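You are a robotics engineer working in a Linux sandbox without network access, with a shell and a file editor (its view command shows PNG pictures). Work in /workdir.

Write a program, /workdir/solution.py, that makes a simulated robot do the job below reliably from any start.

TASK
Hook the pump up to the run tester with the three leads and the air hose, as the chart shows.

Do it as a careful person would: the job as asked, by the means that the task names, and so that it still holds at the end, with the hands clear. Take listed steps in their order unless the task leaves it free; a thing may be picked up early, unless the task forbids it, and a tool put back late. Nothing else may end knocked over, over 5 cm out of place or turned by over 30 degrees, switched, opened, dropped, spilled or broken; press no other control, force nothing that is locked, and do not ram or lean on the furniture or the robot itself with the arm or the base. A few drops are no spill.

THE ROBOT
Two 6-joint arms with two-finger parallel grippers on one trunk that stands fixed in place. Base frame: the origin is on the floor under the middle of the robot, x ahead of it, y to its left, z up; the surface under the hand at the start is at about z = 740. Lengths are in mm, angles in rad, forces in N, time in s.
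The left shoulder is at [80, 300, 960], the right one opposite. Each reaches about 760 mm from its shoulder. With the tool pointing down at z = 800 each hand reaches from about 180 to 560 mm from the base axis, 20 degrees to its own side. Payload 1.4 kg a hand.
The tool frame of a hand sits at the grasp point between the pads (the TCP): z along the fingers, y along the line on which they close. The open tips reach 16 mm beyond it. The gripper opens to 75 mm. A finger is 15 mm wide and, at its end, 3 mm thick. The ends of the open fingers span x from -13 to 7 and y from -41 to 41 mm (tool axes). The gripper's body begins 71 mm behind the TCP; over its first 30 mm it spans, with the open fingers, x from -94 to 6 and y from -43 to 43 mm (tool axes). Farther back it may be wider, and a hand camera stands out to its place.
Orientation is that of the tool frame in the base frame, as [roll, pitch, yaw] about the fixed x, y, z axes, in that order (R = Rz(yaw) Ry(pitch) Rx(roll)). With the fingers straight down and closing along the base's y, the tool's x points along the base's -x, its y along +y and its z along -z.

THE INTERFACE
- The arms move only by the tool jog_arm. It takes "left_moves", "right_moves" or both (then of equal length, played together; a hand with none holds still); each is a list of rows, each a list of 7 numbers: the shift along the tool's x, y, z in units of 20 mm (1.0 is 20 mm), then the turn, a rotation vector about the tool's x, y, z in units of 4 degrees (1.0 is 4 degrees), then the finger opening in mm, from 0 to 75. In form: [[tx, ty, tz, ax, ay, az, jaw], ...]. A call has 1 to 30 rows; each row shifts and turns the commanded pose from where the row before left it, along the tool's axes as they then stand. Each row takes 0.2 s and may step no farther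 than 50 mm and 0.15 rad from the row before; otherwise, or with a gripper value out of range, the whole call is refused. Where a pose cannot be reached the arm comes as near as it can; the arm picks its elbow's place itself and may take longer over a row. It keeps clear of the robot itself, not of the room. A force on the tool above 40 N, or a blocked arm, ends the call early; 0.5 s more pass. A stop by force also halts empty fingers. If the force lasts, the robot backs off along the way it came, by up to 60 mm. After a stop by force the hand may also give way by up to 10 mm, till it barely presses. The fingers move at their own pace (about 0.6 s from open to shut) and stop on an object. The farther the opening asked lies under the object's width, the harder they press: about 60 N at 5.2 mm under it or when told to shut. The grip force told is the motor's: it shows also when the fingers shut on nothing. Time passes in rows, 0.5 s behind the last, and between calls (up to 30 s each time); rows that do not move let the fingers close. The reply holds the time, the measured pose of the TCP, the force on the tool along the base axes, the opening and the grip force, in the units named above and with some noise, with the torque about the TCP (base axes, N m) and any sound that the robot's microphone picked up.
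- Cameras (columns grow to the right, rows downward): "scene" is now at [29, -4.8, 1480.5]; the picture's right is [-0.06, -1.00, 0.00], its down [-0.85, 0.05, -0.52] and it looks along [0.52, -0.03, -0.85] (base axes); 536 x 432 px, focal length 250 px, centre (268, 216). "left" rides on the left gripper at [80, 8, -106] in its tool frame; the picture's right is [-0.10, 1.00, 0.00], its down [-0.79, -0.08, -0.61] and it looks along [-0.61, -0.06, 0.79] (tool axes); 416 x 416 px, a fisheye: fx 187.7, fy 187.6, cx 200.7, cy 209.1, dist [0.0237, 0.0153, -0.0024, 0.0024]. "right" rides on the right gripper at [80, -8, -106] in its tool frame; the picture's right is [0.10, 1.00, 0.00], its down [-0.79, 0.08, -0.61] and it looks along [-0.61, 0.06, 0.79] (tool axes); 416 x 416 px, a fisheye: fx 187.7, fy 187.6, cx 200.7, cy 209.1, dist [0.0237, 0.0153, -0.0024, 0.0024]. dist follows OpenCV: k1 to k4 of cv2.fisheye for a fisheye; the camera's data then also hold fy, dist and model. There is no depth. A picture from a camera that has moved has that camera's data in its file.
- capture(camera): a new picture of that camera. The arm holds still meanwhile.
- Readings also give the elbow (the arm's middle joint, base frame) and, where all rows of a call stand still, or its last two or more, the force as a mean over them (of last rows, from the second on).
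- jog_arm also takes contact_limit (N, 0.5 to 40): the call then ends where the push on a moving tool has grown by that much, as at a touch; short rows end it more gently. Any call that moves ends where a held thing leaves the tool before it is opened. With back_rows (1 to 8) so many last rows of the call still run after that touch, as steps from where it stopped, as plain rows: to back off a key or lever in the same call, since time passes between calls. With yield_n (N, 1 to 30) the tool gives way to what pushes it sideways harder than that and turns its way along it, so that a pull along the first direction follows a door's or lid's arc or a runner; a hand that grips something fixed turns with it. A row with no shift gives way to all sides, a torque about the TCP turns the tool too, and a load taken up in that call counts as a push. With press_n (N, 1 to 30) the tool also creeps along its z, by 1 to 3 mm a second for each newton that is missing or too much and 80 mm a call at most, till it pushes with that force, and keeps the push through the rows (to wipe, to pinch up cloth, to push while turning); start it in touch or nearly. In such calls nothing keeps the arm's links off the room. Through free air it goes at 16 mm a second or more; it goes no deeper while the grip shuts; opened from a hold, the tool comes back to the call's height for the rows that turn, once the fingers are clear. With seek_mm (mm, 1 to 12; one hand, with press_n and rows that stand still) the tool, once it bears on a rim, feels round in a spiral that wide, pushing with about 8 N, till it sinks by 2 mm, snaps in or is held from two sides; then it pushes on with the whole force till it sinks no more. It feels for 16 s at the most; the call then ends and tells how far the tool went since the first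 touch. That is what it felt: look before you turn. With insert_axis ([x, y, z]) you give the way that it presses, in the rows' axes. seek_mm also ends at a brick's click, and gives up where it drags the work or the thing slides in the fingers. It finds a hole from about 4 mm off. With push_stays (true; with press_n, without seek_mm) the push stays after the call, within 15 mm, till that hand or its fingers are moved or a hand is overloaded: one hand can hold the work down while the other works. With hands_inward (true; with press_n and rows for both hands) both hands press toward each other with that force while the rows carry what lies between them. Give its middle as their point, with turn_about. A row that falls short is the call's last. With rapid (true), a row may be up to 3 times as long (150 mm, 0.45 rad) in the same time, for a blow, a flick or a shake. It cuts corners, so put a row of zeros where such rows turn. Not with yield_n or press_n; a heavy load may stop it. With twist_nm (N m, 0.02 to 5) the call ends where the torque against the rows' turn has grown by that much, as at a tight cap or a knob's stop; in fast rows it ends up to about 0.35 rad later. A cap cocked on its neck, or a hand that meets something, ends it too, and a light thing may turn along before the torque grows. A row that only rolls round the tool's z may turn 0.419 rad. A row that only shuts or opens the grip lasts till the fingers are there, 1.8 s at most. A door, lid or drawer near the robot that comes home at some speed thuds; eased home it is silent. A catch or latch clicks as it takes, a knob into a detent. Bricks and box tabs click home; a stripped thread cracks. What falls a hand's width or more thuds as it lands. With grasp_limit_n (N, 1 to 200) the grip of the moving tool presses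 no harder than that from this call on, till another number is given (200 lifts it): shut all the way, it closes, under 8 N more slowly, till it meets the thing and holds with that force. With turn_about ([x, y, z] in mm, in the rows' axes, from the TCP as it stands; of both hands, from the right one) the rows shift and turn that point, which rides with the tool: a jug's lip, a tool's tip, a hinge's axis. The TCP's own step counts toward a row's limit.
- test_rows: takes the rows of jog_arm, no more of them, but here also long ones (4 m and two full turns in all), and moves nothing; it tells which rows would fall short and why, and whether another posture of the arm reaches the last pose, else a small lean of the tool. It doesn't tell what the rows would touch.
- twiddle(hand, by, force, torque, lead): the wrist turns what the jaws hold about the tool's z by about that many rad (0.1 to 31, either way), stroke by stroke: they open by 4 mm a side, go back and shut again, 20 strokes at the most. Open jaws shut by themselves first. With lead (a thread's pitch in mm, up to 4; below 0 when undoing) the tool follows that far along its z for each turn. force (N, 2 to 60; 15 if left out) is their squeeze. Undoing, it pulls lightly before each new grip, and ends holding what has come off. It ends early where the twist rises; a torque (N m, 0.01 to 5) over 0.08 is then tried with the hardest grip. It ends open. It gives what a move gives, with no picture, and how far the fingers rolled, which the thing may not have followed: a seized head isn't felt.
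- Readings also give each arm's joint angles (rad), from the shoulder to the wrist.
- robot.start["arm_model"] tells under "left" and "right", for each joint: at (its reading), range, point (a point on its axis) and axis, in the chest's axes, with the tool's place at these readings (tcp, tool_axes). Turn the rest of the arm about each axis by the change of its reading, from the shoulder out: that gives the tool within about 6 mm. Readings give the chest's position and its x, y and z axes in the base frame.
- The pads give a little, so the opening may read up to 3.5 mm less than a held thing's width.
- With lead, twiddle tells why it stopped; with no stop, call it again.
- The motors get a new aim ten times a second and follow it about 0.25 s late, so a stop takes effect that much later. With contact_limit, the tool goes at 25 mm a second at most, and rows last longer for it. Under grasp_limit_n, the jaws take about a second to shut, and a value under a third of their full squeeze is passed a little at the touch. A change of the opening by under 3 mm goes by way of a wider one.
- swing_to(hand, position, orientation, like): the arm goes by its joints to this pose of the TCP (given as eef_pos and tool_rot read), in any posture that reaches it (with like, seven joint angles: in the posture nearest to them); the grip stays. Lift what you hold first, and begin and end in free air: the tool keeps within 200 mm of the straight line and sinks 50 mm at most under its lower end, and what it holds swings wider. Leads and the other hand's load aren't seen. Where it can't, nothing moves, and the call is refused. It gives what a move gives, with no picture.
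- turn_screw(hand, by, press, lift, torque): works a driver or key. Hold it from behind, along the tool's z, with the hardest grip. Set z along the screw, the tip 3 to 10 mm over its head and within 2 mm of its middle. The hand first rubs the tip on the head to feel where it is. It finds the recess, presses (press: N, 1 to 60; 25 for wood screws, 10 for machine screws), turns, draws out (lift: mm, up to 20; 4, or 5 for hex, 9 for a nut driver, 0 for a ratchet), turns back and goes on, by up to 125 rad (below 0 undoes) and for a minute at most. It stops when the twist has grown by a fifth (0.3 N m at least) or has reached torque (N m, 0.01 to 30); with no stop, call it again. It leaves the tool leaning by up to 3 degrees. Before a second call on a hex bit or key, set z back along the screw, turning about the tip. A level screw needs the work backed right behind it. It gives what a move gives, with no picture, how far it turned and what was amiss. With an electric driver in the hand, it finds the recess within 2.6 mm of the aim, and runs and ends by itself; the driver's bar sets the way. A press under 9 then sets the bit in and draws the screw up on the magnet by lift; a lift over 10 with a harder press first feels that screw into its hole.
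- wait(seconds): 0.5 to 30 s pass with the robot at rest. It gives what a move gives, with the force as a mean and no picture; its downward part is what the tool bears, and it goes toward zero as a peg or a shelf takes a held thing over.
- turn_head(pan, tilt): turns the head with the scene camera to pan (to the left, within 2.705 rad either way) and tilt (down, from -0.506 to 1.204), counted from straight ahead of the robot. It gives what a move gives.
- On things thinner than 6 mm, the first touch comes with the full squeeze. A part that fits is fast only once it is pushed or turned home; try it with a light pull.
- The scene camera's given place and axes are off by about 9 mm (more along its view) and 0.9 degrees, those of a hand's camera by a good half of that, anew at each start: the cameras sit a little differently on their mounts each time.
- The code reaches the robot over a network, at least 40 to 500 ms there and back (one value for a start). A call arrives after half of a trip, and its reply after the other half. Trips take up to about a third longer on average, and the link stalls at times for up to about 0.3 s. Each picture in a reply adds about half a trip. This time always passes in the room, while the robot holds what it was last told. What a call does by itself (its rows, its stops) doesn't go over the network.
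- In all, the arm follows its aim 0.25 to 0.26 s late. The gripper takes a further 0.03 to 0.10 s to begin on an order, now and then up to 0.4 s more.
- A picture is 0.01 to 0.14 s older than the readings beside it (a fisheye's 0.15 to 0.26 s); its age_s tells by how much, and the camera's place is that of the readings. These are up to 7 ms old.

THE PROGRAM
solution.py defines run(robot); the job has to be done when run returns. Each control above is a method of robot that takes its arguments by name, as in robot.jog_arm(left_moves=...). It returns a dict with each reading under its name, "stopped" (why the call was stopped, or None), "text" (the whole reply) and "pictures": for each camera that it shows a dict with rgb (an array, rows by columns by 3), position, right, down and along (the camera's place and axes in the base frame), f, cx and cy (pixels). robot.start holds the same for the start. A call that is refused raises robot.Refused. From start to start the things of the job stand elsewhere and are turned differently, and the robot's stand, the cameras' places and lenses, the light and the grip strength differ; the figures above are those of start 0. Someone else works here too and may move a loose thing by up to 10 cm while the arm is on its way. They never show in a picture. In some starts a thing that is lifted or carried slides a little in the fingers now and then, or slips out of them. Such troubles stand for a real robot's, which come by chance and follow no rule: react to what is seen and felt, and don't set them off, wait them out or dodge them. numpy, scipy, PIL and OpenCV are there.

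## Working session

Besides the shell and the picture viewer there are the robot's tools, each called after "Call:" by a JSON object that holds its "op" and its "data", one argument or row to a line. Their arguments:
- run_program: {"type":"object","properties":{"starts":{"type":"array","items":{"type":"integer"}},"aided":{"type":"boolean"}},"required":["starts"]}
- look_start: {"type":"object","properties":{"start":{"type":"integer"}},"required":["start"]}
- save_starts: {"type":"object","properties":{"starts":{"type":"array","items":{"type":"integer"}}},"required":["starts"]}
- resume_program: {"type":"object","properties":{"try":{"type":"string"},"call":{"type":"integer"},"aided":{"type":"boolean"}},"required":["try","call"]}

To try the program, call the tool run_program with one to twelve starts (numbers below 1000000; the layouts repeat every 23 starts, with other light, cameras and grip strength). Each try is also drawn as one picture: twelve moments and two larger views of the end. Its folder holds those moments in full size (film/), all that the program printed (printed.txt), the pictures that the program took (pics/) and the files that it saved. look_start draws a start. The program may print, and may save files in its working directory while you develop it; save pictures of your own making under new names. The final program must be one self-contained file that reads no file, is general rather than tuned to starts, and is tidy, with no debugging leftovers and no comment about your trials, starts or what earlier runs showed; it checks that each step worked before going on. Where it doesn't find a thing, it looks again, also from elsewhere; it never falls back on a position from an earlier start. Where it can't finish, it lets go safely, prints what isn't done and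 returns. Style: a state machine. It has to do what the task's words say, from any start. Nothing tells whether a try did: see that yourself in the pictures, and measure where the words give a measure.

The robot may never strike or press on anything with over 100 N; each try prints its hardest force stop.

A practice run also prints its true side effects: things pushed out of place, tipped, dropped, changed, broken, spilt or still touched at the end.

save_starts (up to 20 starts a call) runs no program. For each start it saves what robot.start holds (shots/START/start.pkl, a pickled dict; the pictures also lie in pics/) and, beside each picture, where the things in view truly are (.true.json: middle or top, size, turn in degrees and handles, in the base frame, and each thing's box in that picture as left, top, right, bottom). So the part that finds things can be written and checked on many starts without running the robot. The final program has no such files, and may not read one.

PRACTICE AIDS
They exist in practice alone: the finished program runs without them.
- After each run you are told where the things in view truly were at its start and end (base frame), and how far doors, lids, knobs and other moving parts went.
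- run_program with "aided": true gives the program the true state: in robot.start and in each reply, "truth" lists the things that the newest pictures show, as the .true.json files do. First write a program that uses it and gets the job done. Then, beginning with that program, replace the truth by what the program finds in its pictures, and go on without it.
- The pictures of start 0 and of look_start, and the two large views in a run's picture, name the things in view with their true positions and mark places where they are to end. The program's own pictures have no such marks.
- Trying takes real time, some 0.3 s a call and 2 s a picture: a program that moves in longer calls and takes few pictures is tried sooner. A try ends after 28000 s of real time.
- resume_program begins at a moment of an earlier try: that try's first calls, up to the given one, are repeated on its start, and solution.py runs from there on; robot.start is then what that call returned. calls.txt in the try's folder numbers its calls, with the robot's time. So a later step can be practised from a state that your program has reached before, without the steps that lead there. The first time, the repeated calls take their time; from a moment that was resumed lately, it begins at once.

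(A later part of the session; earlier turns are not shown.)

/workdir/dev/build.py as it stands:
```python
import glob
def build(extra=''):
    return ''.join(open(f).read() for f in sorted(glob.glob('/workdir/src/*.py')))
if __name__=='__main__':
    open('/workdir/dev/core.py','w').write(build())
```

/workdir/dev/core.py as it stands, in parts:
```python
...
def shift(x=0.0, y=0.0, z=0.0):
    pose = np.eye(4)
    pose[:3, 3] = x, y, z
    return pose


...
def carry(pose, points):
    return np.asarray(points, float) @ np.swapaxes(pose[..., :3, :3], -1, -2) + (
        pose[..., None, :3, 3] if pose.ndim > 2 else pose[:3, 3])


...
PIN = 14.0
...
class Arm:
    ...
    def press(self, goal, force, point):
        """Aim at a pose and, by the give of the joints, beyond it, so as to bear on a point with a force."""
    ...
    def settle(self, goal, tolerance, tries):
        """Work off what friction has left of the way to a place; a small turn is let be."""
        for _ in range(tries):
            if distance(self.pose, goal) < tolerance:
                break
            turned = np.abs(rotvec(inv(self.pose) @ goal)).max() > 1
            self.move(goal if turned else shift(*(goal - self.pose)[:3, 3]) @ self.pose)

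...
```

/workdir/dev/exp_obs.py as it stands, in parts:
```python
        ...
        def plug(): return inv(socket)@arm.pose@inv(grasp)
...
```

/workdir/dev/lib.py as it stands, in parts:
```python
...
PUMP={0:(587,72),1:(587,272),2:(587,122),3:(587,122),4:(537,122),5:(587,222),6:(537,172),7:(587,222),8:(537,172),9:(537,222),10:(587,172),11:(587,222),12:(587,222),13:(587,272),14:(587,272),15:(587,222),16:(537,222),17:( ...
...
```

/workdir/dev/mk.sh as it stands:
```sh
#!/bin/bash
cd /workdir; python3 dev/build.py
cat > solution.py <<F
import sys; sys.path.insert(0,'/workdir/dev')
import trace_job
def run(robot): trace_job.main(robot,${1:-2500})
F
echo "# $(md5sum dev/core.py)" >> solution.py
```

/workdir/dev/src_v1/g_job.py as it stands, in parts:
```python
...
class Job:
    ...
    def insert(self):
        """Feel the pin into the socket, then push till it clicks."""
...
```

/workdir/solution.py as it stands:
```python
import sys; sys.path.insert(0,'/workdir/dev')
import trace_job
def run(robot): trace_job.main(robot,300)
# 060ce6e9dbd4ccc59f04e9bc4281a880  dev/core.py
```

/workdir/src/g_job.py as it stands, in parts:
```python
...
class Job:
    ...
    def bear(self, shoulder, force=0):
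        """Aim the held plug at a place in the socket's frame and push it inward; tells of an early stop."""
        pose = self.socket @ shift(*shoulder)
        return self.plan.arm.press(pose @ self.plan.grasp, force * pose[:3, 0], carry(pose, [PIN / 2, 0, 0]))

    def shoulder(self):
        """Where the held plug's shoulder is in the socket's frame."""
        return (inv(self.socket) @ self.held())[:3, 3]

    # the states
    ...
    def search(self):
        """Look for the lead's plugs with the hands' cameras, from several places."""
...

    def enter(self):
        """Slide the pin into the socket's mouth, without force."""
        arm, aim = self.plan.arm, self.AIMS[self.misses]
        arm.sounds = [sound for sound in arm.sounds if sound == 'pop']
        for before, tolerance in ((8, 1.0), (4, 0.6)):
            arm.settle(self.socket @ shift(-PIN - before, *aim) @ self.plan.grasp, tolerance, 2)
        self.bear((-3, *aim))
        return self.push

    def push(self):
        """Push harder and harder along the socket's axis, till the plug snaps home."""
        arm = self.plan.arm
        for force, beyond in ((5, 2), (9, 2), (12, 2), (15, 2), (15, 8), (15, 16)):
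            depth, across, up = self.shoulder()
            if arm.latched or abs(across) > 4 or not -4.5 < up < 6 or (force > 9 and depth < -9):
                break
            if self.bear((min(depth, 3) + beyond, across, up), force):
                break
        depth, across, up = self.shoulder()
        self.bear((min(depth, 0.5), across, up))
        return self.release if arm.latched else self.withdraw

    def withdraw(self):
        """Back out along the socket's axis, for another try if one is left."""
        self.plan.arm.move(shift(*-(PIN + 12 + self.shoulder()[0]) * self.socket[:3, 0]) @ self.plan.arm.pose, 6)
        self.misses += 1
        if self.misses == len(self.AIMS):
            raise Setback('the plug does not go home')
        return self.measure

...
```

```bash
cd /workdir && python3 - <<'EOF'
p='/workdir/src/g_job.py'; s=open(p).read()
def rep(a,b):
    global s
    assert s.count(a)==1,(a,s.count(a)); s=s.replace(a,b)
rep('''        """Aim the held plug at a place in the socket's frame and push it inward; tells of an early stop."""
        pose = self.socket @ shift(*shoulder)
        return self.plan.arm.press(pose @ self.plan.grasp, force * pose[:3, 0], carry(pose, [PIN / 2, 0, 0]))
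''','''        """Aim the held plug at a place in the socket's frame and push it inward; tells of an early stop.

        A hard push slants downward, along the fingers, which spares the soft wrist.
        """
        pose = self.socket @ shift(*shoulder)
        push = pose[:3, :3] @ [force, 0, min(0, 10 - force)]
        return self.plan.arm.press(pose @ self.plan.grasp, push, carry(pose, [PIN / 2, 0, 0]))
''')
a=s.index('    def enter(self):'); b=s.index('    def withdraw(self):')
s=s[:a]+'''    def enter(self):
        """Slide the pin into the socket's mouth, and feel whether it is held there."""
        arm, aim = self.plan.arm, self.AIMS[self.misses]
        arm.sounds = [sound for sound in arm.sounds if sound == 'pop']
        for before, tolerance in ((8, 1.0), (4, 0.6)):
            arm.settle(self.socket @ shift(-PIN - before, *aim) @ self.plan.grasp, tolerance, 2)
        goal = (-3, *aim)
        for force in (0, 5, 9):
            self.bear(goal, force)
            depth, across, up = self.shoulder()
            if not arm.latched and (abs(across) > 4.5 or not -4.5 < up < 6):
                return self.withdraw
            goal = depth + 2, across, up
        return self.push if arm.latched or depth > -9 else self.withdraw

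    def push(self):
        """Push harder and harder, till the plug snaps home, and ease off."""
        arm, (_, across, up) = self.plan.arm, self.shoulder()
        for force in (12, 15, 18, 22):
            if arm.latched or self.bear((self.shoulder()[0] + 2, across, up), force):
                break
        self.bear((self.shoulder()[0] - 5, across / 2, up / 2))
        return self.release if arm.latched else self.withdraw

'''+s[b:]
open(p,'w').write(s)
EOF
cat > dev/brief.py <<'EOF'
import sys,re,glob
runs=[r.split('/')[-1] for a in sys.argv[1:] for r in sorted(glob.glob(f'/workdir/runs/{a}*' if '_' not in a else f'/workdir/runs/{a}'))]
for run in runs:
    print('#####',run); out=''; F=None
    for l in open(f'/workdir/runs/{run}/out.txt'):
        l=l.rstrip(); f=lambda s:re.sub(r'\[(-?\d+)\.\d (-?\d+)\.\d \d+\.\d \| (-?\d+)\.\d [-\d. ]+\]',r'(\1,\2,\3)',s)
        if l.startswith('== survey'): out+='\n'+l.split()[2]
        elif l.startswith('  aim'): aim=' '+f(l[6:]).replace(' lead','').replace('air ','').replace('left','L').replace('right','R'); out+=' '+aim.split()[0][:4]
        elif l.startswith('  plan'): out+=' '+re.sub(r' open [\d.]+| gx [-\d.]+| plug(?= \()| -> $','',f(l[7:]+' ')).replace('left','L').replace('right','R').replace(' cost ','').replace(' lean 49','').replace('lean ','l').replace(' -> ','>').rstrip('-> ')
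        elif l.startswith('  opening'): out+=' o%.0f'%float(l.split()[1])
        elif l.startswith('  aside'): out+=' aside'+f(l[8:])
        elif l.startswith('== release'): out+=f' OK{F}'
        elif l.startswith('== enter'): F=None
        elif l.startswith('== withdraw'): out+=' miss'+last
        elif l.startswith(('== search','== fish','== verify','== put_down')): out+=' '+l.split()[1].upper()
        elif l.startswith('  held'): out+=' '+l[7:].replace('/p0','')
        elif ' bear ' in l:
            m=re.search(r'\] (\d+) -> \[(\S+) (\S+) (\S+)',l); last='%s(%.0f,%.0f,%.0f)'%(m[1],*map(float,m.groups()[1:]))
            if F is None and l.endswith("'snap']"): F=m[1]
        elif l.startswith('   <'):
            for k in ('thud','pop','blocked','leant','left the tool','above 40','fell short'):
                if k in l: out+=f' <{k}>'
        elif not l.startswith((' ','==')): out+=' !! '+l[:90 if l.startswith('real') else 60]+(aim if l.startswith('inspect') else '')
    print(out.lstrip('\n'))
EOF
dev/mk.sh 1100
```

```text
(no output)
```

Call:
{"op": "run_program", "data": {
  "starts": [1,4,5,6,9,12],
  "aided": true
}}

```text
start 1: the program ran to its end; ended at 883 s after 370 calls; force stops 0; side effects: none; picture: runs/019_start1/film.png
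truly, at the start (base frame, mm): red test lead middle [458.0, 363.0, 743.0]; red plug middle [410.0, 228.0, 746.0], turned -11.0 degrees; red plug middle [453.0, 220.0, 746.0], turned -11.0 degrees; blue test lead middle [412.0, -260.0, 743.0]; blue plug middle [344.0, -134.0, 746.0], turned 19.0 degrees; blue plug middle [386.0, -120.0, 746.0], turned 19.0 degrees; purple test lead middle [467.0, 535.0, 743.0]; purple plug middle [459.0, 392.0, 746.0], turned 1.0 degrees; purple plug middle [503.0, 396.0, 746.0], turned 6.0 degrees; yellow air hose middle [382.0, -113.0, 745.0]; hose plug middle [331.0, 21.0, 747.0], turned 12.0 degrees; hose plug middle [374.0, 30.0, 747.0], turned 12.0 degrees; finished twin pump middle [587.0, 272.0, 859.0], turned -90.0 degrees; hook-up chart middle [788.0, 231.0, 948.0], turned -90.0 degrees
truly, at the end (base frame, mm): red test lead middle [444.0, 160.0, 777.0]; red plug middle [519.0, 322.0, 802.0], turned 92.0 degrees; red plug middle [519.0, -4.0, 802.0], turned -90.0 degrees; blue test lead middle [416.0, 122.0, 778.0]; blue plug middle [519.0, 294.0, 802.0], turned -90.0 degrees; blue plug middle [519.0, -40.0, 802.0], turned -89.0 degrees; purple test lead middle [397.0, 156.0, 766.0]; purple plug middle [519.0, 32.0, 802.0], turned 89.0 degrees; purple plug middle [519.0, 266.0, 802.0], turned 91.0 degrees; yellow air hose middle [433.0, 73.0, 784.0]; hose plug middle [519.0, -88.0, 802.0], turned -90.0 degrees; hose plug middle [519.0, 233.0, 802.0], turned -88.0 degrees; head gasket middle [455.0, -770.0, 758.0], turned -90.0 degrees
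real 1762 t 883 calls 370 pics 61 plugged [2, 2, 2, 2] setbacks [0, 0, 0, 0] rounds 15

start 4: the program ran to its end; ended at 1086 s after 545 calls; force stops 0; side effects: none; picture: runs/019_start4/film.png
truly, at the start (base frame, mm): red test lead middle [351.0, 255.0, 743.0]; red plug middle [331.0, 128.0, 746.0], turned -22.0 degrees; red plug middle [372.0, 111.0, 746.0], turned -22.0 degrees; blue test lead middle [302.0, -324.0, 743.0]; blue plug middle [250.0, -190.0, 746.0], turned 14.0 degrees; blue plug middle [294.0, -181.0, 746.0], turned 11.0 degrees; purple test lead middle [403.0, 365.0, 743.0]; purple plug middle [371.0, 225.0, 746.0], turned -4.0 degrees; purple plug middle [415.0, 222.0, 746.0], turned -4.0 degrees; yellow air hose middle [306.0, -252.0, 746.0]; hose plug middle [289.0, -109.0, 747.0], turned -5.0 degrees; hose plug middle [335.0, -114.0, 747.0], turned -2.0 degrees; finished twin pump middle [537.0, 122.0, 859.0], turned -90.0 degrees; hook-up chart middle [784.0, -67.0, 948.0], turned -93.0 degrees
truly, at the end (base frame, mm): red test lead middle [402.0, 13.0, 766.0]; red plug middle [469.0, 172.0, 802.0], turned 91.0 degrees; red plug middle [468.0, -154.0, 802.0], turned -88.0 degrees; blue test lead middle [364.0, -26.0, 777.0]; blue plug middle [469.0, 143.0, 802.0], turned -89.0 degrees; blue plug middle [469.0, -190.0, 802.0], turned -88.0 degrees; purple test lead middle [366.0, -2.0, 771.0]; purple plug middle [469.0, 116.0, 802.0], turned 92.0 degrees; purple plug middle [469.0, -118.0, 802.0], turned 89.0 degrees; yellow air hose middle [379.0, -76.0, 782.0]; hose plug middle [469.0, -237.0, 802.0], turned -90.0 degrees; hose plug middle [469.0, 83.0, 802.0], turned -88.0 degrees
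real 2214 t 1086 calls 545 pics 76 plugged [2, 2, 2, 2] setbacks [1, 0, 1, 0] rounds 13

start 5: the program ran to its end; ended at 1131 s after 543 calls; force stops 1, the hardest at 46 N; side effects: none; picture: runs/019_start5/film.png
truly, at the start (base frame, mm): red test lead middle [363.0, 390.0, 743.0]; red plug middle [359.0, 246.0, 746.0], turned 7.0 degrees; red plug middle [403.0, 253.0, 746.0], turned 8.0 degrees; blue test lead middle [505.0, -187.0, 743.0]; blue plug middle [477.0, -47.0, 746.0], turned 2.0 degrees; blue plug middle [521.0, -45.0, 746.0], turned 2.0 degrees; purple test lead middle [392.0, 481.0, 744.0]; purple plug middle [447.0, 349.0, 746.0], turned 25.0 degrees; purple plug middle [484.0, 372.0, 746.0], turned 33.0 degrees; yellow air hose middle [417.0, -166.0, 744.0]; hose plug middle [339.0, -47.0, 747.0], turned 26.0 degrees; hose plug middle [379.0, -27.0, 747.0], turned 25.0 degrees; finished twin pump middle [587.0, 222.0, 859.0], turned -90.0 degrees
truly, at the end (base frame, mm): red test lead middle [380.0, 208.0, 770.0]; red plug middle [389.0, 106.0, 747.0], turned 157.0 degrees; red plug middle [519.0, 272.0, 802.0], turned 91.0 degrees; blue test lead middle [447.0, 66.0, 780.0]; blue plug middle [519.0, -90.0, 802.0], turned -90.0 degrees; blue plug middle [519.0, 244.0, 802.0], turned -89.0 degrees; purple test lead middle [467.0, 44.0, 797.0]; purple plug middle [518.0, 216.0, 802.0], turned 91.0 degrees; purple plug middle [519.0, -18.0, 802.0], turned 90.0 degrees; yellow air hose middle [417.0, -166.0, 744.0]; hose plug middle [339.0, -47.0, 747.0], turned 26.0 degrees; hose plug middle [379.0, -27.0, 747.0], turned 24.0 degrees; finished twin pump middle [588.0, 222.0, 859.0], turned -90.0 degrees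; hook-up chart middle [802.0, 31.0, 948.0], turned -85.0 degrees
real 2559 t 1131 calls 543 pics 78 plugged [1, 2, 2, 0] setbacks [5, 0, 1, 0] rounds 13

start 6: the program ran to its end; ended at 1135 s after 526 calls; force stops 1, the hardest at 44 N; side effects: hk blue lead b is still touched; picture: runs/019_start6/film.png
truly, at the start (base frame, mm): red test lead middle [346.0, 257.0, 743.0]; red plug middle [376.0, 117.0, 746.0], turned 21.0 degrees; red plug middle [417.0, 133.0, 746.0], turned 21.0 degrees; blue test lead middle [374.0, -310.0, 743.0]; blue plug middle [304.0, -179.0, 746.0], turned 22.0 degrees; blue plug middle [344.0, -177.0, 746.0], turned 23.0 degrees; purple test lead middle [414.0, 360.0, 743.0]; purple plug middle [402.0, 217.0, 746.0], turned 4.0 degrees; purple plug middle [446.0, 220.0, 746.0], turned 4.0 degrees; yellow air hose middle [400.0, -221.0, 745.0]; hose plug middle [342.0, -92.0, 747.0], turned 15.0 degrees; hose plug middle [385.0, -78.0, 747.0], turned 15.0 degrees; finished twin pump middle [537.0, 172.0, 859.0], turned -90.0 degrees
truly, at the end (base frame, mm): red test lead middle [388.0, 59.0, 774.0]; red plug middle [469.0, 222.0, 802.0], turned 92.0 degrees; red plug middle [469.0, -104.0, 802.0], turned 91.0 degrees; blue test lead middle [361.0, -344.0, 759.0]; blue plug middle [288.0, -193.0, 746.0], turned -161.0 degrees; blue plug middle [461.0, -359.0, 790.0], turned -104.0 degrees; purple test lead middle [347.0, 280.0, 759.0]; purple plug middle [364.0, 428.0, 746.0], turned 57.0 degrees; purple plug middle [469.0, 166.0, 802.0], turned -90.0 degrees; yellow air hose middle [379.0, -25.0, 783.0]; hose plug middle [468.0, -187.0, 802.0], turned -91.0 degrees; hose plug middle [470.0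, 134.0, 802.0], turned -89.0 degrees
real 2392 t 1135 calls 526 pics 76 plugged [2, 0, 1, 2] setbacks [2, 0, 4, 0] rounds 13

start 9: the program ran to its end; ended at 1107 s after 454 calls; force stops 0; side effects: none; picture: runs/019_start9/film.png
truly, at the start (base frame, mm): red test lead middle [394.0, 461.0, 743.0]; red plug middle [312.0, 344.0, 746.0], turned -26.0 degrees; red plug middle [352.0, 325.0, 746.0], turned -26.0 degrees; blue test lead middle [305.0, -176.0, 743.0]; blue plug middle [215.0, -65.0, 746.0], turned 30.0 degrees; blue plug middle [253.0, -43.0, 746.0], turned 30.0 degrees; purple test lead middle [546.0, 556.0, 743.0]; purple plug middle [505.0, 419.0, 746.0], turned -8.0 degrees; purple plug middle [549.0, 413.0, 746.0], turned -8.0 degrees; yellow air hose middle [340.0, -221.0, 746.0]; hose plug middle [406.0, -94.0, 748.0], turned -40.0 degrees; hose plug middle [443.0, -120.0, 747.0], turned -36.0 degrees; finished twin pump middle [537.0, 222.0, 859.0], turned -90.0 degrees
truly, at the end (base frame, mm): red test lead middle [355.0, 380.0, 761.0]; red plug middle [377.0, 374.0, 746.0], turned -49.0 degrees; red plug middle [469.0, 272.0, 802.0], turned -96.0 degrees; blue test lead middle [280.0, -213.0, 743.0]; blue plug middle [199.0, -114.0, 746.0], turned 18.0 degrees; purple test lead middle [386.0, 147.0, 768.0]; purple plug middle [365.0, 275.0, 747.0], turned 162.0 degrees; yellow air hose middle [370.0, -48.0, 767.0]; hose plug middle [469.0, -137.0, 802.0], turned -91.0 degrees; hose plug middle [453.0, -123.0, 750.0], turned 167.0 degrees; finished twin pump middle [538.0, 222.0, 859.0], turned -90.0 degrees; hook-up chart middle [742.0, 204.0, 948.0], turned -89.0 degrees; head gasket middle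 [405.0, -820.0, 758.0], turned -90.0 degrees
real 2129 t 1107 calls 454 pics 75 plugged [1, 0, 1, 1] setbacks [1, 0, 2, 5] rounds 20

start 12: the program ran to its end; ended at 1149 s after 439 calls; force stops 0; side effects: none; picture: runs/019_start12/film.png
truly, at the start (base frame, mm): red test lead middle [455.0, 469.0, 743.0]; red plug middle [356.0, 360.0, 746.0], turned -36.0 degrees; red plug middle [397.0, 343.0, 746.0], turned -34.0 degrees; blue test lead middle [380.0, -179.0, 743.0]; blue plug middle [383.0, -36.0, 746.0], turned -10.0 degrees; blue plug middle [427.0, -44.0, 746.0], turned -10.0 degrees; purple test lead middle [552.0, 535.0, 743.0]; purple plug middle [575.0, 394.0, 746.0], turned 14.0 degrees; yellow air hose middle [546.0, -274.0, 744.0]; hose plug middle [463.0, -157.0, 747.0], turned 26.0 degrees; hose plug middle [503.0, -138.0, 747.0], turned 26.0 degrees
truly, at the end (base frame, mm): red test lead middle [486.0, 85.0, 789.0]; red plug middle [518.0, -54.0, 802.0], turned 90.0 degrees; red plug middle [519.0, 272.0, 802.0], turned 91.0 degrees; blue test lead middle [435.0, 78.0, 789.0]; blue plug middle [519.0, -90.0, 802.0], turned -90.0 degrees; blue plug middle [520.0, 244.0, 802.0], turned -92.0 degrees; purple test lead middle [406.0, 131.0, 781.0]; purple plug middle [520.0, 216.0, 802.0], turned 90.0 degrees; purple plug middle [519.0, -18.0, 802.0], turned -89.0 degrees; yellow air hose middle [410.0, 20.0, 782.0]; hose plug middle [519.0, -137.0, 802.0], turned -94.0 degrees; hose plug middle [519.0, 184.0, 801.0], turned -90.0 degrees; finished twin pump middle [588.0, 222.0, 859.0], turned -90.0 degrees; hook-up chart middle [821.0, 107.0, 948.0], turned -89.0 degrees
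real 2327 t 1149 calls 439 pics 68 plugged [2, 2, 2, 2] setbacks [0, 1, 0, 0] rounds 17
```

```bash
cd /workdir && python3 dev/brief.py 019 | cut -c1-330
```

```text
##### 019_start1
#54 red move L30 (416,211,-103) l0>(394,140,-60) o11
#69 red plug L-10 (384,145,-91)>U1 o11 z-1.8 OK15
#95 red move L75 (459,202,-108) l0>(394,210,-60) o11
#112 red plug L-1 (394,210,-56)>LINE o11 z-1.8 OK12
#137 purp pull L96 (502,452,118) l-20>(338,315,118) o3
#154 purp plug L-9 (384,249,-81)>Z2 o11 z0.0 OK12
#179 purp pull L91 (383,213,125) l0>(338,315,125) o2
#195 purp plug L-2 (385,252,-51)>START o11 z-1.2 OK12
#220 hose plug R-4 (334,24,102)>FLOW o14 z-1.5 OK15
#248 hose move R44 (377,34,98) l25>(450,-35,-30) o14
#266 hose plug L-8 (467,-17,27)>OUT o14 z-2.2 OK15
#294 blue plug R-2 (385,-118,107)>NEUTRAL o11 z-1.8 OK12
#321 blue move R34 (336,-131,97) l0>(394,-70,0) o11
#337 blue plug L-10 (398,-74,-4)>U2 o11 z-2.0 OK15
#363 VERIFY !! All eight plugs are home. !! real 1762 t 883 calls 370 pics 61 plugged [2, 2, 2, 2] setbacks [0, 0, 0, 0] rounds 15
##### 019_start12
#58 hose move R88 (489,-125,117) l-20>(422,-315,30) o14
#75 hose plug R-5 (448,-161,82)>FLOW o14 z-2.2 OK15
#99 hose move R114 (385,-265,-3) l0>(394,35,0) o14
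#115 hose pull L122 (307,-67,64) l0>(394,105,64) o4
#134 hose plug L-6 (463,56,-52)>OUT o14 z-3.0 OK18
#164 purp move L49 (566,383,-77) l20>(422,245,60) o11
#184 purp pull L102 (474,273,47)>(366,245,47) o2
#202 purp plug L-8 (424,241,23)>Z2 o11 z-2.2 OK15
#229 purp plug L-0 (386,312,79)>START o11 z-0.8 OK12
#255 red move L45 (379,337,-124) l20>(394,280,60) o11
#274 red plug L-9 (388,277,60)>U1 o11 z-0.8 miss0(-16,1,-9) z-0.2 OK12
#308 red move L131 (410,353,175) l-25>(338,175,60) o11
#324 red plug R-3 (333,183,114)>LINE o11 z-1.0 OK12
#351 blue pull L129 (447,9,47) l0>(366,175,47) o2
#369 blue plug L-4 (467,-26,40)>U2 !! pick: the fingers came down on something
#383 blue plug L43 (467,-26,41)>U2 o10 z-1.2 OK15
#411 blue plug R-4 (431,212,35)>NEUTRAL o11 z-2.0 OK15 !! time cap !! real 2327 t 1149 calls 439 pics 68 plugged [2, 2, 2, 2] setbacks [0, 1, 0, 0] rounds 17
##### 019_start4
#57 red plug L38 (332,120,-112)>U1 o11 z-1.0 OK12
#82 red move L77 (375,102,-110) l0>(478,350,-30) o11
#99 red move L42 (449,394,99) l0>(394,140,60) o11
#118 red plug R-6 (399,142,60)>LINE o11 z-0.8 miss0(-9,-1,-4) z-0.2 miss0(-2,-0,-5) z0.2 miss0(-11,3,-5) z-0.2 miss5(-6,-3,-5) !! withdraw: the plug does not go home aside(394,-140,60)
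#178 red plug R-6 (393,-145,61)>LINE o11 z-2.0 OK12
#203 purp plug L8 (374,217,-95)>Z2 o11 z-1.2 miss0(-12,-1,-5) z0.0 miss9(-9,-0,-1) z0.0 OK15
#249 purp plug L3 (431,214,-47)>START o11 z-1.5 miss9(-10,-2,-1) z-0.2 miss0(-12,2,-15) z0.5 miss0(-11,1,-7) z0.2 miss0(-12,-1,-10) !! withdraw: the plug does not go home aside(394,-175,-60)
#323 purp plug L3 (395,-179,-74)>START o11 z-2.5 miss0(-12,-2,-7) z0.5 miss0(-10,3,-10) z-0.2 OK18
#382 hose plug R-8 (292,-99,85)>FLOW o13 z-2.2 miss0(-16,-1,-11) z0.0 miss0(-15,-0,-7) z0.0 miss0(-15,2,-8) z0.0 OK18
#431 hose plug R2 (338,-104,86)>OUT o14 z-2.2 miss9(-12,1,-4) z0.0 OK15
#468 blue plug R-6 (295,-172,101)>NEUTRAL o11 z-0.8 OK12
#493 blue plug R14 (249,-179,103)>U2 o11 z-1.5 miss0(-13,-1,-10) z0.0 OK22
#538 VERIFY !! All eight plugs are home. !! real 2214 t 1086 calls 545 pics 76 plugged [2, 2, 2, 2] setbacks [1, 0, 1, 0] rounds 13
##### 019_start5
#58 blue pull L141 (484,-87,96) l-49>(366,70,96) o1
#75 blue pull L140 (370,47,85) l0>(282,105,85) o2
#93 blue move L71 (522,-19,32)>(478,35,-30) o11
#112 blue plug L-9 (476,40,-29)>U2 o11 z-3.0 OK15
#138 blue plug R-3 (311,188,66)>NEUTRAL o11 z-1.2 OK15
#164 purp plug L-8 (445,350,-65)>Z2 o11 z-2.0 OK12
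#189 purp plug L-1 (489,379,-12)>START o11 z-1.5 miss9(-10,-0,3) z-0.2 miss5(-10,0,-4) z0.0 miss0(-11,1,-5) z0.0 miss0(-14,-0,-4) !! withdraw: the plug does not go home aside(394,105,-60)
#246 purp plug L-1 (394,108,-80)>START o11 z-2.0 OK12
#271 red plug L-10 (398,252,-82)>U1 o11 z-2.2 OK12
#297 red plug L0 (353,244,-82)>LINE o11 z-2.2 miss9(-13,-2,-3) z-3.2/p18 z0.2 miss9(-10,1,2) z0.5 miss9(-10,2,-2) z-0.2 miss9(-10,-2,-1) !! withdraw: the plug does not go home aside(394,140,-60) !! lay_down: stopped in row 6 (left hand): the force on the too PUT_DOWN
#360 red plug L0 (394,252,-29)>LINE o11 z-2.8 miss9(-12,-1,1) z0.0 miss9(-10,3,-3) z0.0 miss9(-2,5,-2) z-0.8/p8 z0.2 miss0(-12,-5,-3) !! withdraw: the plug does not go home aside(394,35,-60)
#416 red plug L0 (381,36,-104)>LINE o11 z-2.2 miss9(-12,0,1) z0.0 miss9(-11,3,-3) z0.0 miss9(-11,2,-4) z0.0 miss9(-10,-2,-4) !! withdraw: the plug does not go home aside(478,350,-30)
#476 red plug L0 (480,338,18)>LINE o11 z-2.5 miss5(-12,-2,-5) z0.0 miss0(-14,3,-8) z0.0 miss9(1,6,-2) z0.2 miss0(-13,0,-13) !! withdraw: the plug does not go home aside(394,105,-60) !! time cap !! real 2559 t 1131 calls 543 pics 78 plugged [1, 2, 2, 0] setbacks [5, 0, 1, 0] rounds 13
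##### 019_start6
#58 purp move L87 (439,216,-86)>(478,420,-30) o11
#75 purp plug L-6 (475,426,36)>Z2 o11 z-2.2 OK12
#100 purp plug L4 (411,224,-22)>START o11 z-2.5 miss0(-12,-1,-4) z0.0 miss0(-10,3,-10) z0.0 miss0(-10,0,-8) z0.0 miss0(-18,-4,-5) !! withdraw: the plug does not go home aside(450,350,-30)
#174 purp plug L1 (444,351,-35)>START o11 z-1.5/p6 z0.2 miss0(-13,-2,-5) z-0.2 miss9(-12,-1,-2) z0.0 miss0(-21,2,-7) z0.0 miss0(-16,-5,-4) !! withdraw: the plug does not go home aside(450,420,-30)
#231 purp plug L1 (450,421,-30)>START o11 z-2.8/p8 z-0.2 miss9(-12,-1,-2) z0.5 miss9(-12,-0,-1) z-0.2 miss0(-21,1,-7) z0.0 miss0(-22,-7,-6) !! withdraw: the plug does not go home aside(450,350,-30) !! lay_down: stopped in row 13 (left hand): the force on the to PUT_DOWN
#290 red plug L-8 (372,115,-69)>U1 o11 z-1.8 OK15
#317 red plug L36 (413,131,-69)>LINE !! pick: the fingers came down on something
#329 red move R78 (417,129,-70) l0>(394,70,-30) !! pick: the fingers came down on something
#341 red move L124 (413,131,-71) l25>(422,70,-30) o11
#358 red plug R1 (428,68,-37)>LINE o11 z-3.2 miss0(-12,1,-5) z0.2 miss0(-9,-0,-2) z0.0 miss0(-9,2,-4) z0.0 OK15
#432 hose plug R-6 (335,-81,106)>FLOW o14 z-2.5 miss0(-15,-1,-9) z0.2 miss0(-15,-1,-6) z-0.2 miss0(-14,2,-7) z0.0 OK15
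#482 hose plug R3 (382,-69,87)>OUT o13 z-2.5 OK15
#509 blue move R43 (338,-167,113) l0>(478,-350,30) o11 !! time cap !! real 2392 t 1135 calls 526 pics 76 plugged [2, 0, 1, 2] setbacks [2, 0, 4, 0] rounds 13
##### 019_start9
#58 purp move L85 (518,403,-99) l20>(394,280,60) o12 <thud> <left the tool> !! lay_down: stopped in row 8 (left hand): the held thing left  PUT_DOWN
#71 purp move L87 (564,396,-98) l20>(394,280,60) o12
#90 purp move L131 (517,375,57) l0>(394,35,30) o11
#110 purp plug L-7 (398,45,-61)>Z2 o11 z-1.5 OK15
#137 purp !! inspect: no plug of the purple lead lies here purple (361,288,87) R
#151 hose move R73 (465,-112,54)>(450,-210,60) o14
#169 hose plug R-5 (425,-109,53)>FLOW o14 z-2.8 OK15
#196 hose move R45 (455,-213,41) l25>(422,35,-30) o14
#214 hose pull R98 (350,-42,58) l0>(366,70,58) o4
#231 hose !! inspect: no plug of the air hose lies here hose (451,-144,165) R
#237 hose pull R121 (384,36,74) l0>(394,-175,74) o4
#254 hose move L120 (436,-86,44) l25>(394,-35,-30) !! pick: the fingers came down on something
#267 hose move L165 (437,-86,44) l25>(394,-35,-30) o14
#287 hose plug L-5 (419,-18,28)>OUT o14 z-0.8 miss5(-6,1,-5) z-0.2 miss0(-12,-1,-1) z0.0 miss0(0,-0,2) z0.0 miss0(-9,-2,-4) !! withdraw: the plug does not go home aside(394,-105,-60)
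#360 hose !! inspect: no plug of the air hose lies here hose (457,-128,-36) L
#366 hose pull L104 (283,-37,133) l0>(338,70,133) o5 !! lay_down: the arm fell short PUT_DOWN
#385 red move L55 (359,317,-118) l-20>(394,385,0) o11
#401 red plug L-9 (392,376,-19)>U1 o11 z-1.2 OK12
#427 red move L47 (321,335,-97) l0>(394,385,30) o11
#444 red plug L96 (395,378,38)>LINE !! pick: the fingers came down on something !! time cap !! real 2129 t 1107 calls 454 pics 75 plugged [1, 0, 1, 1] setbacks [1, 0, 2, 5] rounds 20
```

```bash
cd /workdir && cat > dev/aims.py <<'EOF'
import sys,re,glob,numpy as np
sys.path.insert(0,'/workdir/dev')
from lib import PUMP
OFF=dict(U1=50,U2=22,Z2=-6,OUT=-38,START=-240,LINE=-276,NEUTRAL=-312,FLOW=-360)
nums=lambda s:[float(x) for x in re.findall(r'-?\d+\.?\d*',s)]
def rows(run):
    px,py=PUMP[int(run.split('start')[1])%23]; R=[]; r=None
    for l in open(f'/workdir/runs/{run}/out.txt'):
        if l.startswith('  plan plug'): arm=l.split()[2][0].upper(); lab=l.split()[-1]; k=0
        elif l.startswith('== measure'): n=int(l.split()[2][1:])
        elif l.startswith('  held'): held=l.split()[1]
        elif l.startswith('  match'): match=l.split()[1]
        elif l.startswith('  socket') and 'true' in l:
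            a=nums(l); S=np.array(a[:3]); d=np.array(a[6:9]); td=np.array(a[9:12]); yaw=(a[13]+180)%180-90; tilt=a[14]
            r=dict(run=run,n=n,arm=arm,lab=lab,k=k,d=d,err=td-(np.array([px-56.5,py+OFF[lab],802])-S),yaw=yaw,tilt=tilt,held=held,match=match,out='?',y=py+OFF[lab],x=px,bears=[],sy=a[3]); R.append(r); k+=1
        elif l.startswith('   settled') and r: r['set']=nums(l)
        elif ' bear ' in l and r: r['bears'].append(nums(l.split('->')[1])[:3])
        elif l.startswith('== withdraw') and r: r['out']='miss'
        elif l.startswith('== release') and r: r['out']='OK'
    return R
if __name__=='__main__':
    np.set_printoptions(precision=1,suppress=True,floatmode='fixed')
    for a in sys.argv[2:]:
      for run in sorted(glob.glob(f'/workdir/runs/{a}*')):
        for r in rows(run.split('/')[-1]):
            if r['k']<=int(sys.argv[1]) or r['out']=='OK': print(r['run'][-2:],r['n'],r['arm'],r['lab'][:4],r['k'],'d',r['d'],'err',r['err'],'yaw %.0f'%r['yaw'],r['match'],'set',np.array(r['set'][:3]),'b0',np.array(r['bears'][0]),r['out'])
EOF
python3 dev/aims.py 0 019; grep -h "^  left\|^  right" runs/019*/out.txt | sed 's/  */ /g' | cut -c1-170
```

```text
t1 81 L U1 0 d [-1.3 -0.8  0.5] err [-2.0 -0.7  1.0] yaw 4 0.99 set [-17.8   0.5   1.8] b0 [-7.7  0.4 -1.2] OK
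t1 124 L LINE 0 d [ 0.2 -0.2  3.4] err [ 1.5 -0.3  0.3] yaw 0 0.97 set [-17.4  -0.1   1.1] b0 [-9.8  0.5 -1.1] OK
t1 166 L Z2 0 d [-0.7  0.0  1.3] err [ 0.7 -0.8  0.8] yaw -6 0.98 set [-18.1  -0.3   0.7] b0 [-7.1  0.4  0.1] OK
t1 207 L STAR 0 d [ 0.1 -0.1  3.0] err [ 1.6 -0.2  1.2] yaw -3 0.94 set [-15.9   0.4   1.5] b0 [-10.2   0.4  -1.2] OK
t1 234 R FLOW 0 d [-0.1  0.2 -1.1] err [ 5.4  0.3 -0.3] yaw 0 0.91 set [-18.0  -0.2   1.3] b0 [-10.7  -1.6  -0.1] OK
t1 280 L OUT 0 d [-0.7  1.7  1.4] err [-1.0  0.0  0.7] yaw -1 0.98 set [-17.9   0.2   0.9] b0 [-7.3 -0.0 -0.7] OK
t1 308 R NEUT 0 d [-0.4  0.4 -0.1] err [ 2.5 -1.3  0.5] yaw 3 0.86 set [-17.6  -0.1   2.1] b0 [-10.5  -1.1  -0.8] OK
t1 349 L U2 0 d [-0.5  0.9  1.0] err [-2.1 -0.5  0.5] yaw -1 0.94 set [-17.3  -0.0   2.0] b0 [-6.9  0.0 -0.2] OK
12 86 R FLOW 0 d [-1.1  0.0  0.1] err [1.4 0.3 1.3] yaw 1 0.97 set [-17.8  -0.2  -0.2] b0 [-10.1  -1.2  -0.2] OK
12 149 L OUT 0 d [-2.5 -0.4  1.1] err [-4.2 -0.8  2.5] yaw 0 0.97 set [-16.0  -0.7   4.2] b0 [-7.3  1.4 -2.0] OK
12 215 L Z2 0 d [-2.7 -0.2  1.0] err [ 0.7 -0.6  1.7] yaw -1 0.95 set [-17.7  -0.5   1.9] b0 [-8.1  1.1 -1.5] OK
12 242 L STAR 0 d [-2.7  0.5  3.7] err [2.0 0.2 0.6] yaw -2 0.92 set [-17.1  -0.6   1.1] b0 [-10.6   0.7   0.3] OK
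12 287 L U1 0 d [-1.6 -0.0  0.4] err [ 2.7  0.2 -0.6] yaw -1 0.93 set [-16.9  -0.6   1.5] b0 [-15.7   1.0  -8.7] miss
12 295 L U1 1 d [-1.5 -1.2  0.7] err [ 2.9 -0.6 -0.0] yaw -2 0.94 set [-16.3  -0.7   5.3] b0 [-10.0  -0.0   1.1] OK
12 338 R LINE 0 d [-1.7 -0.1  0.0] err [-0.7 -0.3  0.4] yaw 1 0.86 set [-17.8   0.5   0.7] b0 [-8.2 -0.5 -0.2] OK
12 398 L U2 0 d [-0.8  0.2  0.0] err [-3.6  0.4  0.3] yaw -2 0.87 set [-18.3   0.2   1.3] b0 [-8.3  0.4 -0.5] OK
12 425 R NEUT 0 d [-1.4 -0.1  0.2] err [-7.5 -0.3  1.8] yaw 0 0.84 set [-17.6   0.1   2.1] b0 [-5.7 -0.6 -0.0] OK
t4 69 L U1 0 d [-1.1  0.5 -0.1] err [ 1.6 -0.5  0.2] yaw -2 0.99 set [-17.6   0.4   1.9] b0 [-7.3  1.5 -1.4] OK
t4 133 R LINE 0 d [-1.7  0.1 -0.0] err [-2.2  0.2  1.3] yaw 18 0.97 set [-16.8   0.8   2.3] b0 [-8.7 -0.6 -4.5] miss
t4 190 R LINE 0 d [-1.4  0.0  0.3] err [ 2.2 -0.6  0.0] yaw 1 0.96 set [-17.8   0.3   1.8] b0 [-11.0   0.1  -0.8] OK
t4 217 L Z2 0 d [-1.4  0.5  0.1] err [-0.5  0.3  0.9] yaw 2 0.99 set [-17.9   0.6   1.8] b0 [-12.4  -0.9  -5.3] miss
t4 235 L Z2 2 d [-2.5 -1.5  0.3] err [-0.7 -0.7  0.8] yaw 3 0.99 set [-16.5   2.6   2.7] b0 [-8.0  3.1 -2.4] OK
t4 263 L STAR 0 d [-1.3  1.2  1.7] err [0.0 0.1 0.6] yaw -3 0.95 set [-17.6   0.6   1.8] b0 [-12.7  -2.6  -2.0] miss
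t4 337 L STAR 0 d [-1.4  1.1  2.1] err [-3.2  0.4  1.5] yaw 1 0.95 set [-17.3  -0.2   1.4] b0 [-10.0  -1.7  -0.7] miss
t4 367 L STAR 2 d [-3.9 -0.3  2.5] err [-3.6  0.0  1.4] yaw 2 0.95 set [-17.0   1.5   2.7] b0 [-7.5  2.3 -0.5] OK
t4 393 R FLOW 0 d [-0.6 -0.3 -0.4] err [2.8 0.2 0.7] yaw 0 0.91 set [-18.7  -1.8  -1.5] b0 [-15.9  -1.3 -11.3] miss
t4 416 R FLOW 3 d [-1.5  1.4 -0.1] err [1.8 0.3 0.5] yaw 1 0.92 set [-16.6  -2.2   2.5] b0 [-11.5  -3.1  -1.5] OK
t4 444 R OUT 0 d [-1.0  0.8  1.8] err [ 1.4 -0.6  1.3] yaw 1 0.97 set [-17.1   0.8   3.2] b0 [-13.8   2.4  -3.4] miss
t4 454 R OUT 1 d [-3.3 -4.5  2.0] err [ 0.9 -7.4  1.0] yaw 1 0.94 set [-17.8   0.5   6.7] b0 [-9.3  3.9 -1.4] OK
t4 480 R NEUT 0 d [-1.5  0.1 -0.3] err [0.7 0.3 0.8] yaw 5 0.86 set [-18.2  -0.7   0.7] b0 [-7.7 -0.6 -2.1] OK
t4 507 R U2 0 d [-1.5  0.2  1.0] err [-1.0 -0.3  0.3] yaw 3 0.94 set [-16.9   1.6   6.3] b0 [-10.9   2.0  -0.7] miss
t4 522 R U2 1 d [-3.5  2.1  1.6] err [-1.2 -0.2  0.1] yaw 5 0.94 set [-15.7   0.4   8.6] b0 [-9.1  0.3  2.5] OK
t5 124 L U2 0 d [-1.8  0.1 -0.1] err [-2.1  1.2  1.4] yaw -1 0.97 set [-18.2   0.4   0.6] b0 [-8.1  0.7 -1.8] OK
t5 150 R NEUT 0 d [-1.5  0.7 -0.7] err [-1.8  0.8  1.3] yaw 1 0.98 set [-17.2  -1.1   0.7] b0 [-8.3 -0.2 -2.9] OK
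t5 176 L Z2 0 d [-2.8 -0.6  1.1] err [-1.4  0.8  1.4] yaw -1 0.96 set [-17.5  -0.1   0.8] b0 [-7.9  1.2 -1.6] OK
t5 201 L STAR 0 d [-2.7  0.4  5.9] err [0.2 0.9 1.1] yaw -2 0.92 set [-18.3   0.1   0.7] b0 [-12.5  -2.2   2.0] miss
t5 258 L STAR 0 d [-2.7 -1.1  5.5] err [2.9 0.8 0.6] yaw 0 0.90 set [-17.7   0.2   2.5] b0 [-10.4   2.0  -1.5] OK
t5 284 L U1 0 d [-1.9 -0.2  0.0] err [1.1 0.7 0.9] yaw 0 0.95 set [-18.7   0.5   1.2] b0 [-6.5  1.3 -1.3] OK
t5 310 L LINE 0 d [-1.8  0.1  6.9] err [2.7 0.7 1.6] yaw 0 0.88 set [-17.1  -1.2   4.0] b0 [-15.3  -3.2  -4.2] miss
t5 373 L LINE 0 d [-1.7  0.2  6.9] err [1.0 0.9 1.8] yaw -1 0.87 set [-17.4  -0.1   3.4] b0 [-13.6  -2.7   0.5] miss
t5 430 L LINE 0 d [-1.8  0.1  6.4] err [2.3 1.2 0.8] yaw 6 0.87 set [-18.1  -0.1   3.0] b0 [-14.5  -1.8  -0.6] miss
t5 489 L LINE 0 d [-1.1  0.4  6.3] err [0.7 1.2 0.7] yaw 0 0.90 set [-17.2  -0.8   3.5] b0 [-13.2  -2.4  -4.4] miss
t6 87 L Z2 0 d [-2.1  0.9  1.0] err [-5.0  0.2  1.4] yaw -1 0.97 set [-17.6  -0.1   2.2] b0 [-6.1  0.7 -1.3] OK
t6 114 L STAR 0 d [-3.6  1.3  4.9] err [-2.3  0.8  1.7] yaw -1 0.95 set [-17.3  -0.6   3.7] b0 [-11.4  -2.2  -1.8] miss
t6 188 L STAR 0 d [-5.6 -0.8  6.4] err [1.7 0.2 2.1] yaw -3 0.95 set [-18.3   0.8   0.0] b0 [-12.9  -1.5  -5.1] miss
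t6 244 L STAR 0 d [-5.1 -0.8  6.5] err [ 2.7 -0.2  2.6] yaw 13 0.94 set [-18.0  -1.0   1.0] b0 [-13.9  -2.2  -3.6] miss
t6 303 L U1 0 d [-0.6  1.7  1.4] err [2.9 0.3 0.7] yaw -2 0.96 set [-17.6  -0.0   2.0] b0 [-9.2  0.6  0.1] OK
t6 373 R LINE 0 d [-1.6  0.5  0.1] err [-6.6  0.6  1.7] yaw -1 0.97 set [-18.1   0.2   2.5] b0 [-7.4  1.8 -1.0] miss
t6 418 R LINE 3 d [-2.2  2.5  0.5] err [-5.9  0.4  2.1] yaw 0 0.97 set [-16.6  -2.2   3.3] b0 [-6.9 -2.1 -0.2] OK
t6 444 R FLOW 0 d [-1.1  1.1  0.2] err [0.8 0.4 1.2] yaw 0 0.94 set [-18.6  -0.5   1.4] b0 [-14.7  -0.7  -9.3] miss
t6 468 R FLOW 3 d [-1.0  1.5  0.6] err [1.3 0.5 1.3] yaw 0 0.94 set [-17.9  -2.8   2.4] b0 [-10.3  -2.9  -1.1] OK
t6 495 R OUT 0 d [-1.5  0.2  3.1] err [-0.6 -0.9  1.6] yaw 1 0.95 set [-17.0   1.5   3.2] b0 [-9.6 -0.8 -1.1] OK
t9 123 L Z2 0 d [-2.5  0.5  1.9] err [-3.0 -0.6  0.9] yaw -1 0.97 set [-18.9  -0.5   0.5] b0 [-6.8  0.2 -0.9] OK
t9 182 R FLOW 0 d [-2.5 -0.2  0.4] err [-3.1 -0.9  2.2] yaw -1 0.97 set [-16.5   0.3   3.0] b0 [-6.4  0.0 -1.1] OK
t9 301 L OUT 0 d [-2.1  0.7  2.4] err [-5.4 -0.5  1.2] yaw -10 0.96 set [-17.7  -0.8   1.1] b0 [-7.5  1.0 -4.2] miss
t9 414 L U1 0 d [-1.3 -0.9  1.8] err [-1.0 -0.1  0.8] yaw 17 0.96 set [-17.3  -0.3   2.6] b0 [-10.3   1.0  -0.5] OK
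 left 9 [ 0.7 -0.8 1.1 -3.7 -0.7 3.6 2.6 -4.1 5.2 -0.5 0.3 0.3 1.1] [538.9 311.4 798.4 | -0.9 0.0 0.0] [0.3 0.5 0.1 0.2 0.5 0.1] misfit 2.2
 right 7 [-2.1 0.9 -0.5 0.7 -1.4 -0.2 1.5 -2.3 4.2 -0.2 0.6 -0.2 0.7] [536.4 21.9 799.3 | -0.8 0.0 0.0] [0.7 0.2 0.4 0.2 0.4 0.4] misfit 3.7
 left 9 [-0.4 0.2 0.6 2.4 0.7 4.2 -4.1 -4.7 -8.2 -0.8 -0. 0.5 1.8] [518.0 274.1 798.0 | -0.2 0.0 0.0] [0.1 0.6 0.2 0.2 0.3 0.2] misfit 4.4
 right 9 [ 0.5 0.8 -0.2 1.9 1.5 3.1 -2.7 -8.1 -2.2 -0.2 0.5 -0.1 0.7] [522.2 -16.8 797.9 | 0.1 0.0 0.0] [0.4 0.3 0.2 0.3 0.4 0.5] misfit 4.5
 left 9 [ 0.2 1. -0.1 -1.7 1.5 2. 2.3 -2.1 3.5 -0.1 -0.1 0.1 1.2] [485.5 172.9 795.4 | -0.3 0.0 0.0] [0.4 0.3 0.1 0.3 0.3 0.1] misfit 2.5
 right 9 [ -0.3 1.4 -0.7 -1. 0. 0.5 -1.1 -7.2 -10.8 -0.7 -0. -0.4 1.5] [486.8 -118.6 795.3 | -0.0 0.0 0.0] [0.6 0. 0.3 0.4 0.4 0.3] misfit 2.7
 left 9 [ -2.3 0.5 0. 1. -1.5 1.7 0.5 -5.2 -18.6 -0.7 0.2 0.1 1.7] [525.5 284.0 798.5 | 0.8 0.0 0.0] [0.1 0.3 0.1 0.3 0.4 0.2] misfit 5.8
 right 9 [ 1.1 0.6 0.1 -3.4 -0.4 -1. -1.9 -6.1 -9.5 -0.5 0.4 -0. 0.2] [535.9 -7.4 796.8 | 1.1 0.0 0.0] [0.4 0.5 0.1 0.2 0.3 0.6] misfit 4.8
 left 9 [-0.6 0.6 0.2 1.9 -1. -5. 3.8 -0.4 -7.7 -1.2 0.1 0.3 2.8] [472.7 226.2 796.8 | 0.0 0.0 0.0] [0.5 0.2 0. 0.4 0.5 0.2] misfit 4.1
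 right 9 [ 1.2 1. -0.4 0.5 2.3 0.8 -1.1 0.8 -3. -0.7 0.5 -0. 1.4] [478.4 -65.4 796.3 | 0.3 0.0 0.0] [0.3 0.1 0.1 0.3 0.2 0.2] misfit 3.9
 left 9 [ 1. -0.9 1.1 -4. 1.7 -1.4 -1.6 -0.2 -6.5 -1.1 0.2 0.7 1.7] [490.7 270.6 797.6 | -0.5 0.0 0.0] [0.3 0.4 0.2 0.3 0.5 0.4] misfit 3.9
 right 9 [-0.9 -0.3 0.3 -2.5 -1.2 1.9 -2.9 -2.8 -0.6 0. 0.3 -0.1 0.8] [491.8 -19.5 801.5 | -0.2 0.0 0.0] [0.4 0.4 0.2 0.4 0.3 0.5] misfit 13.3
```

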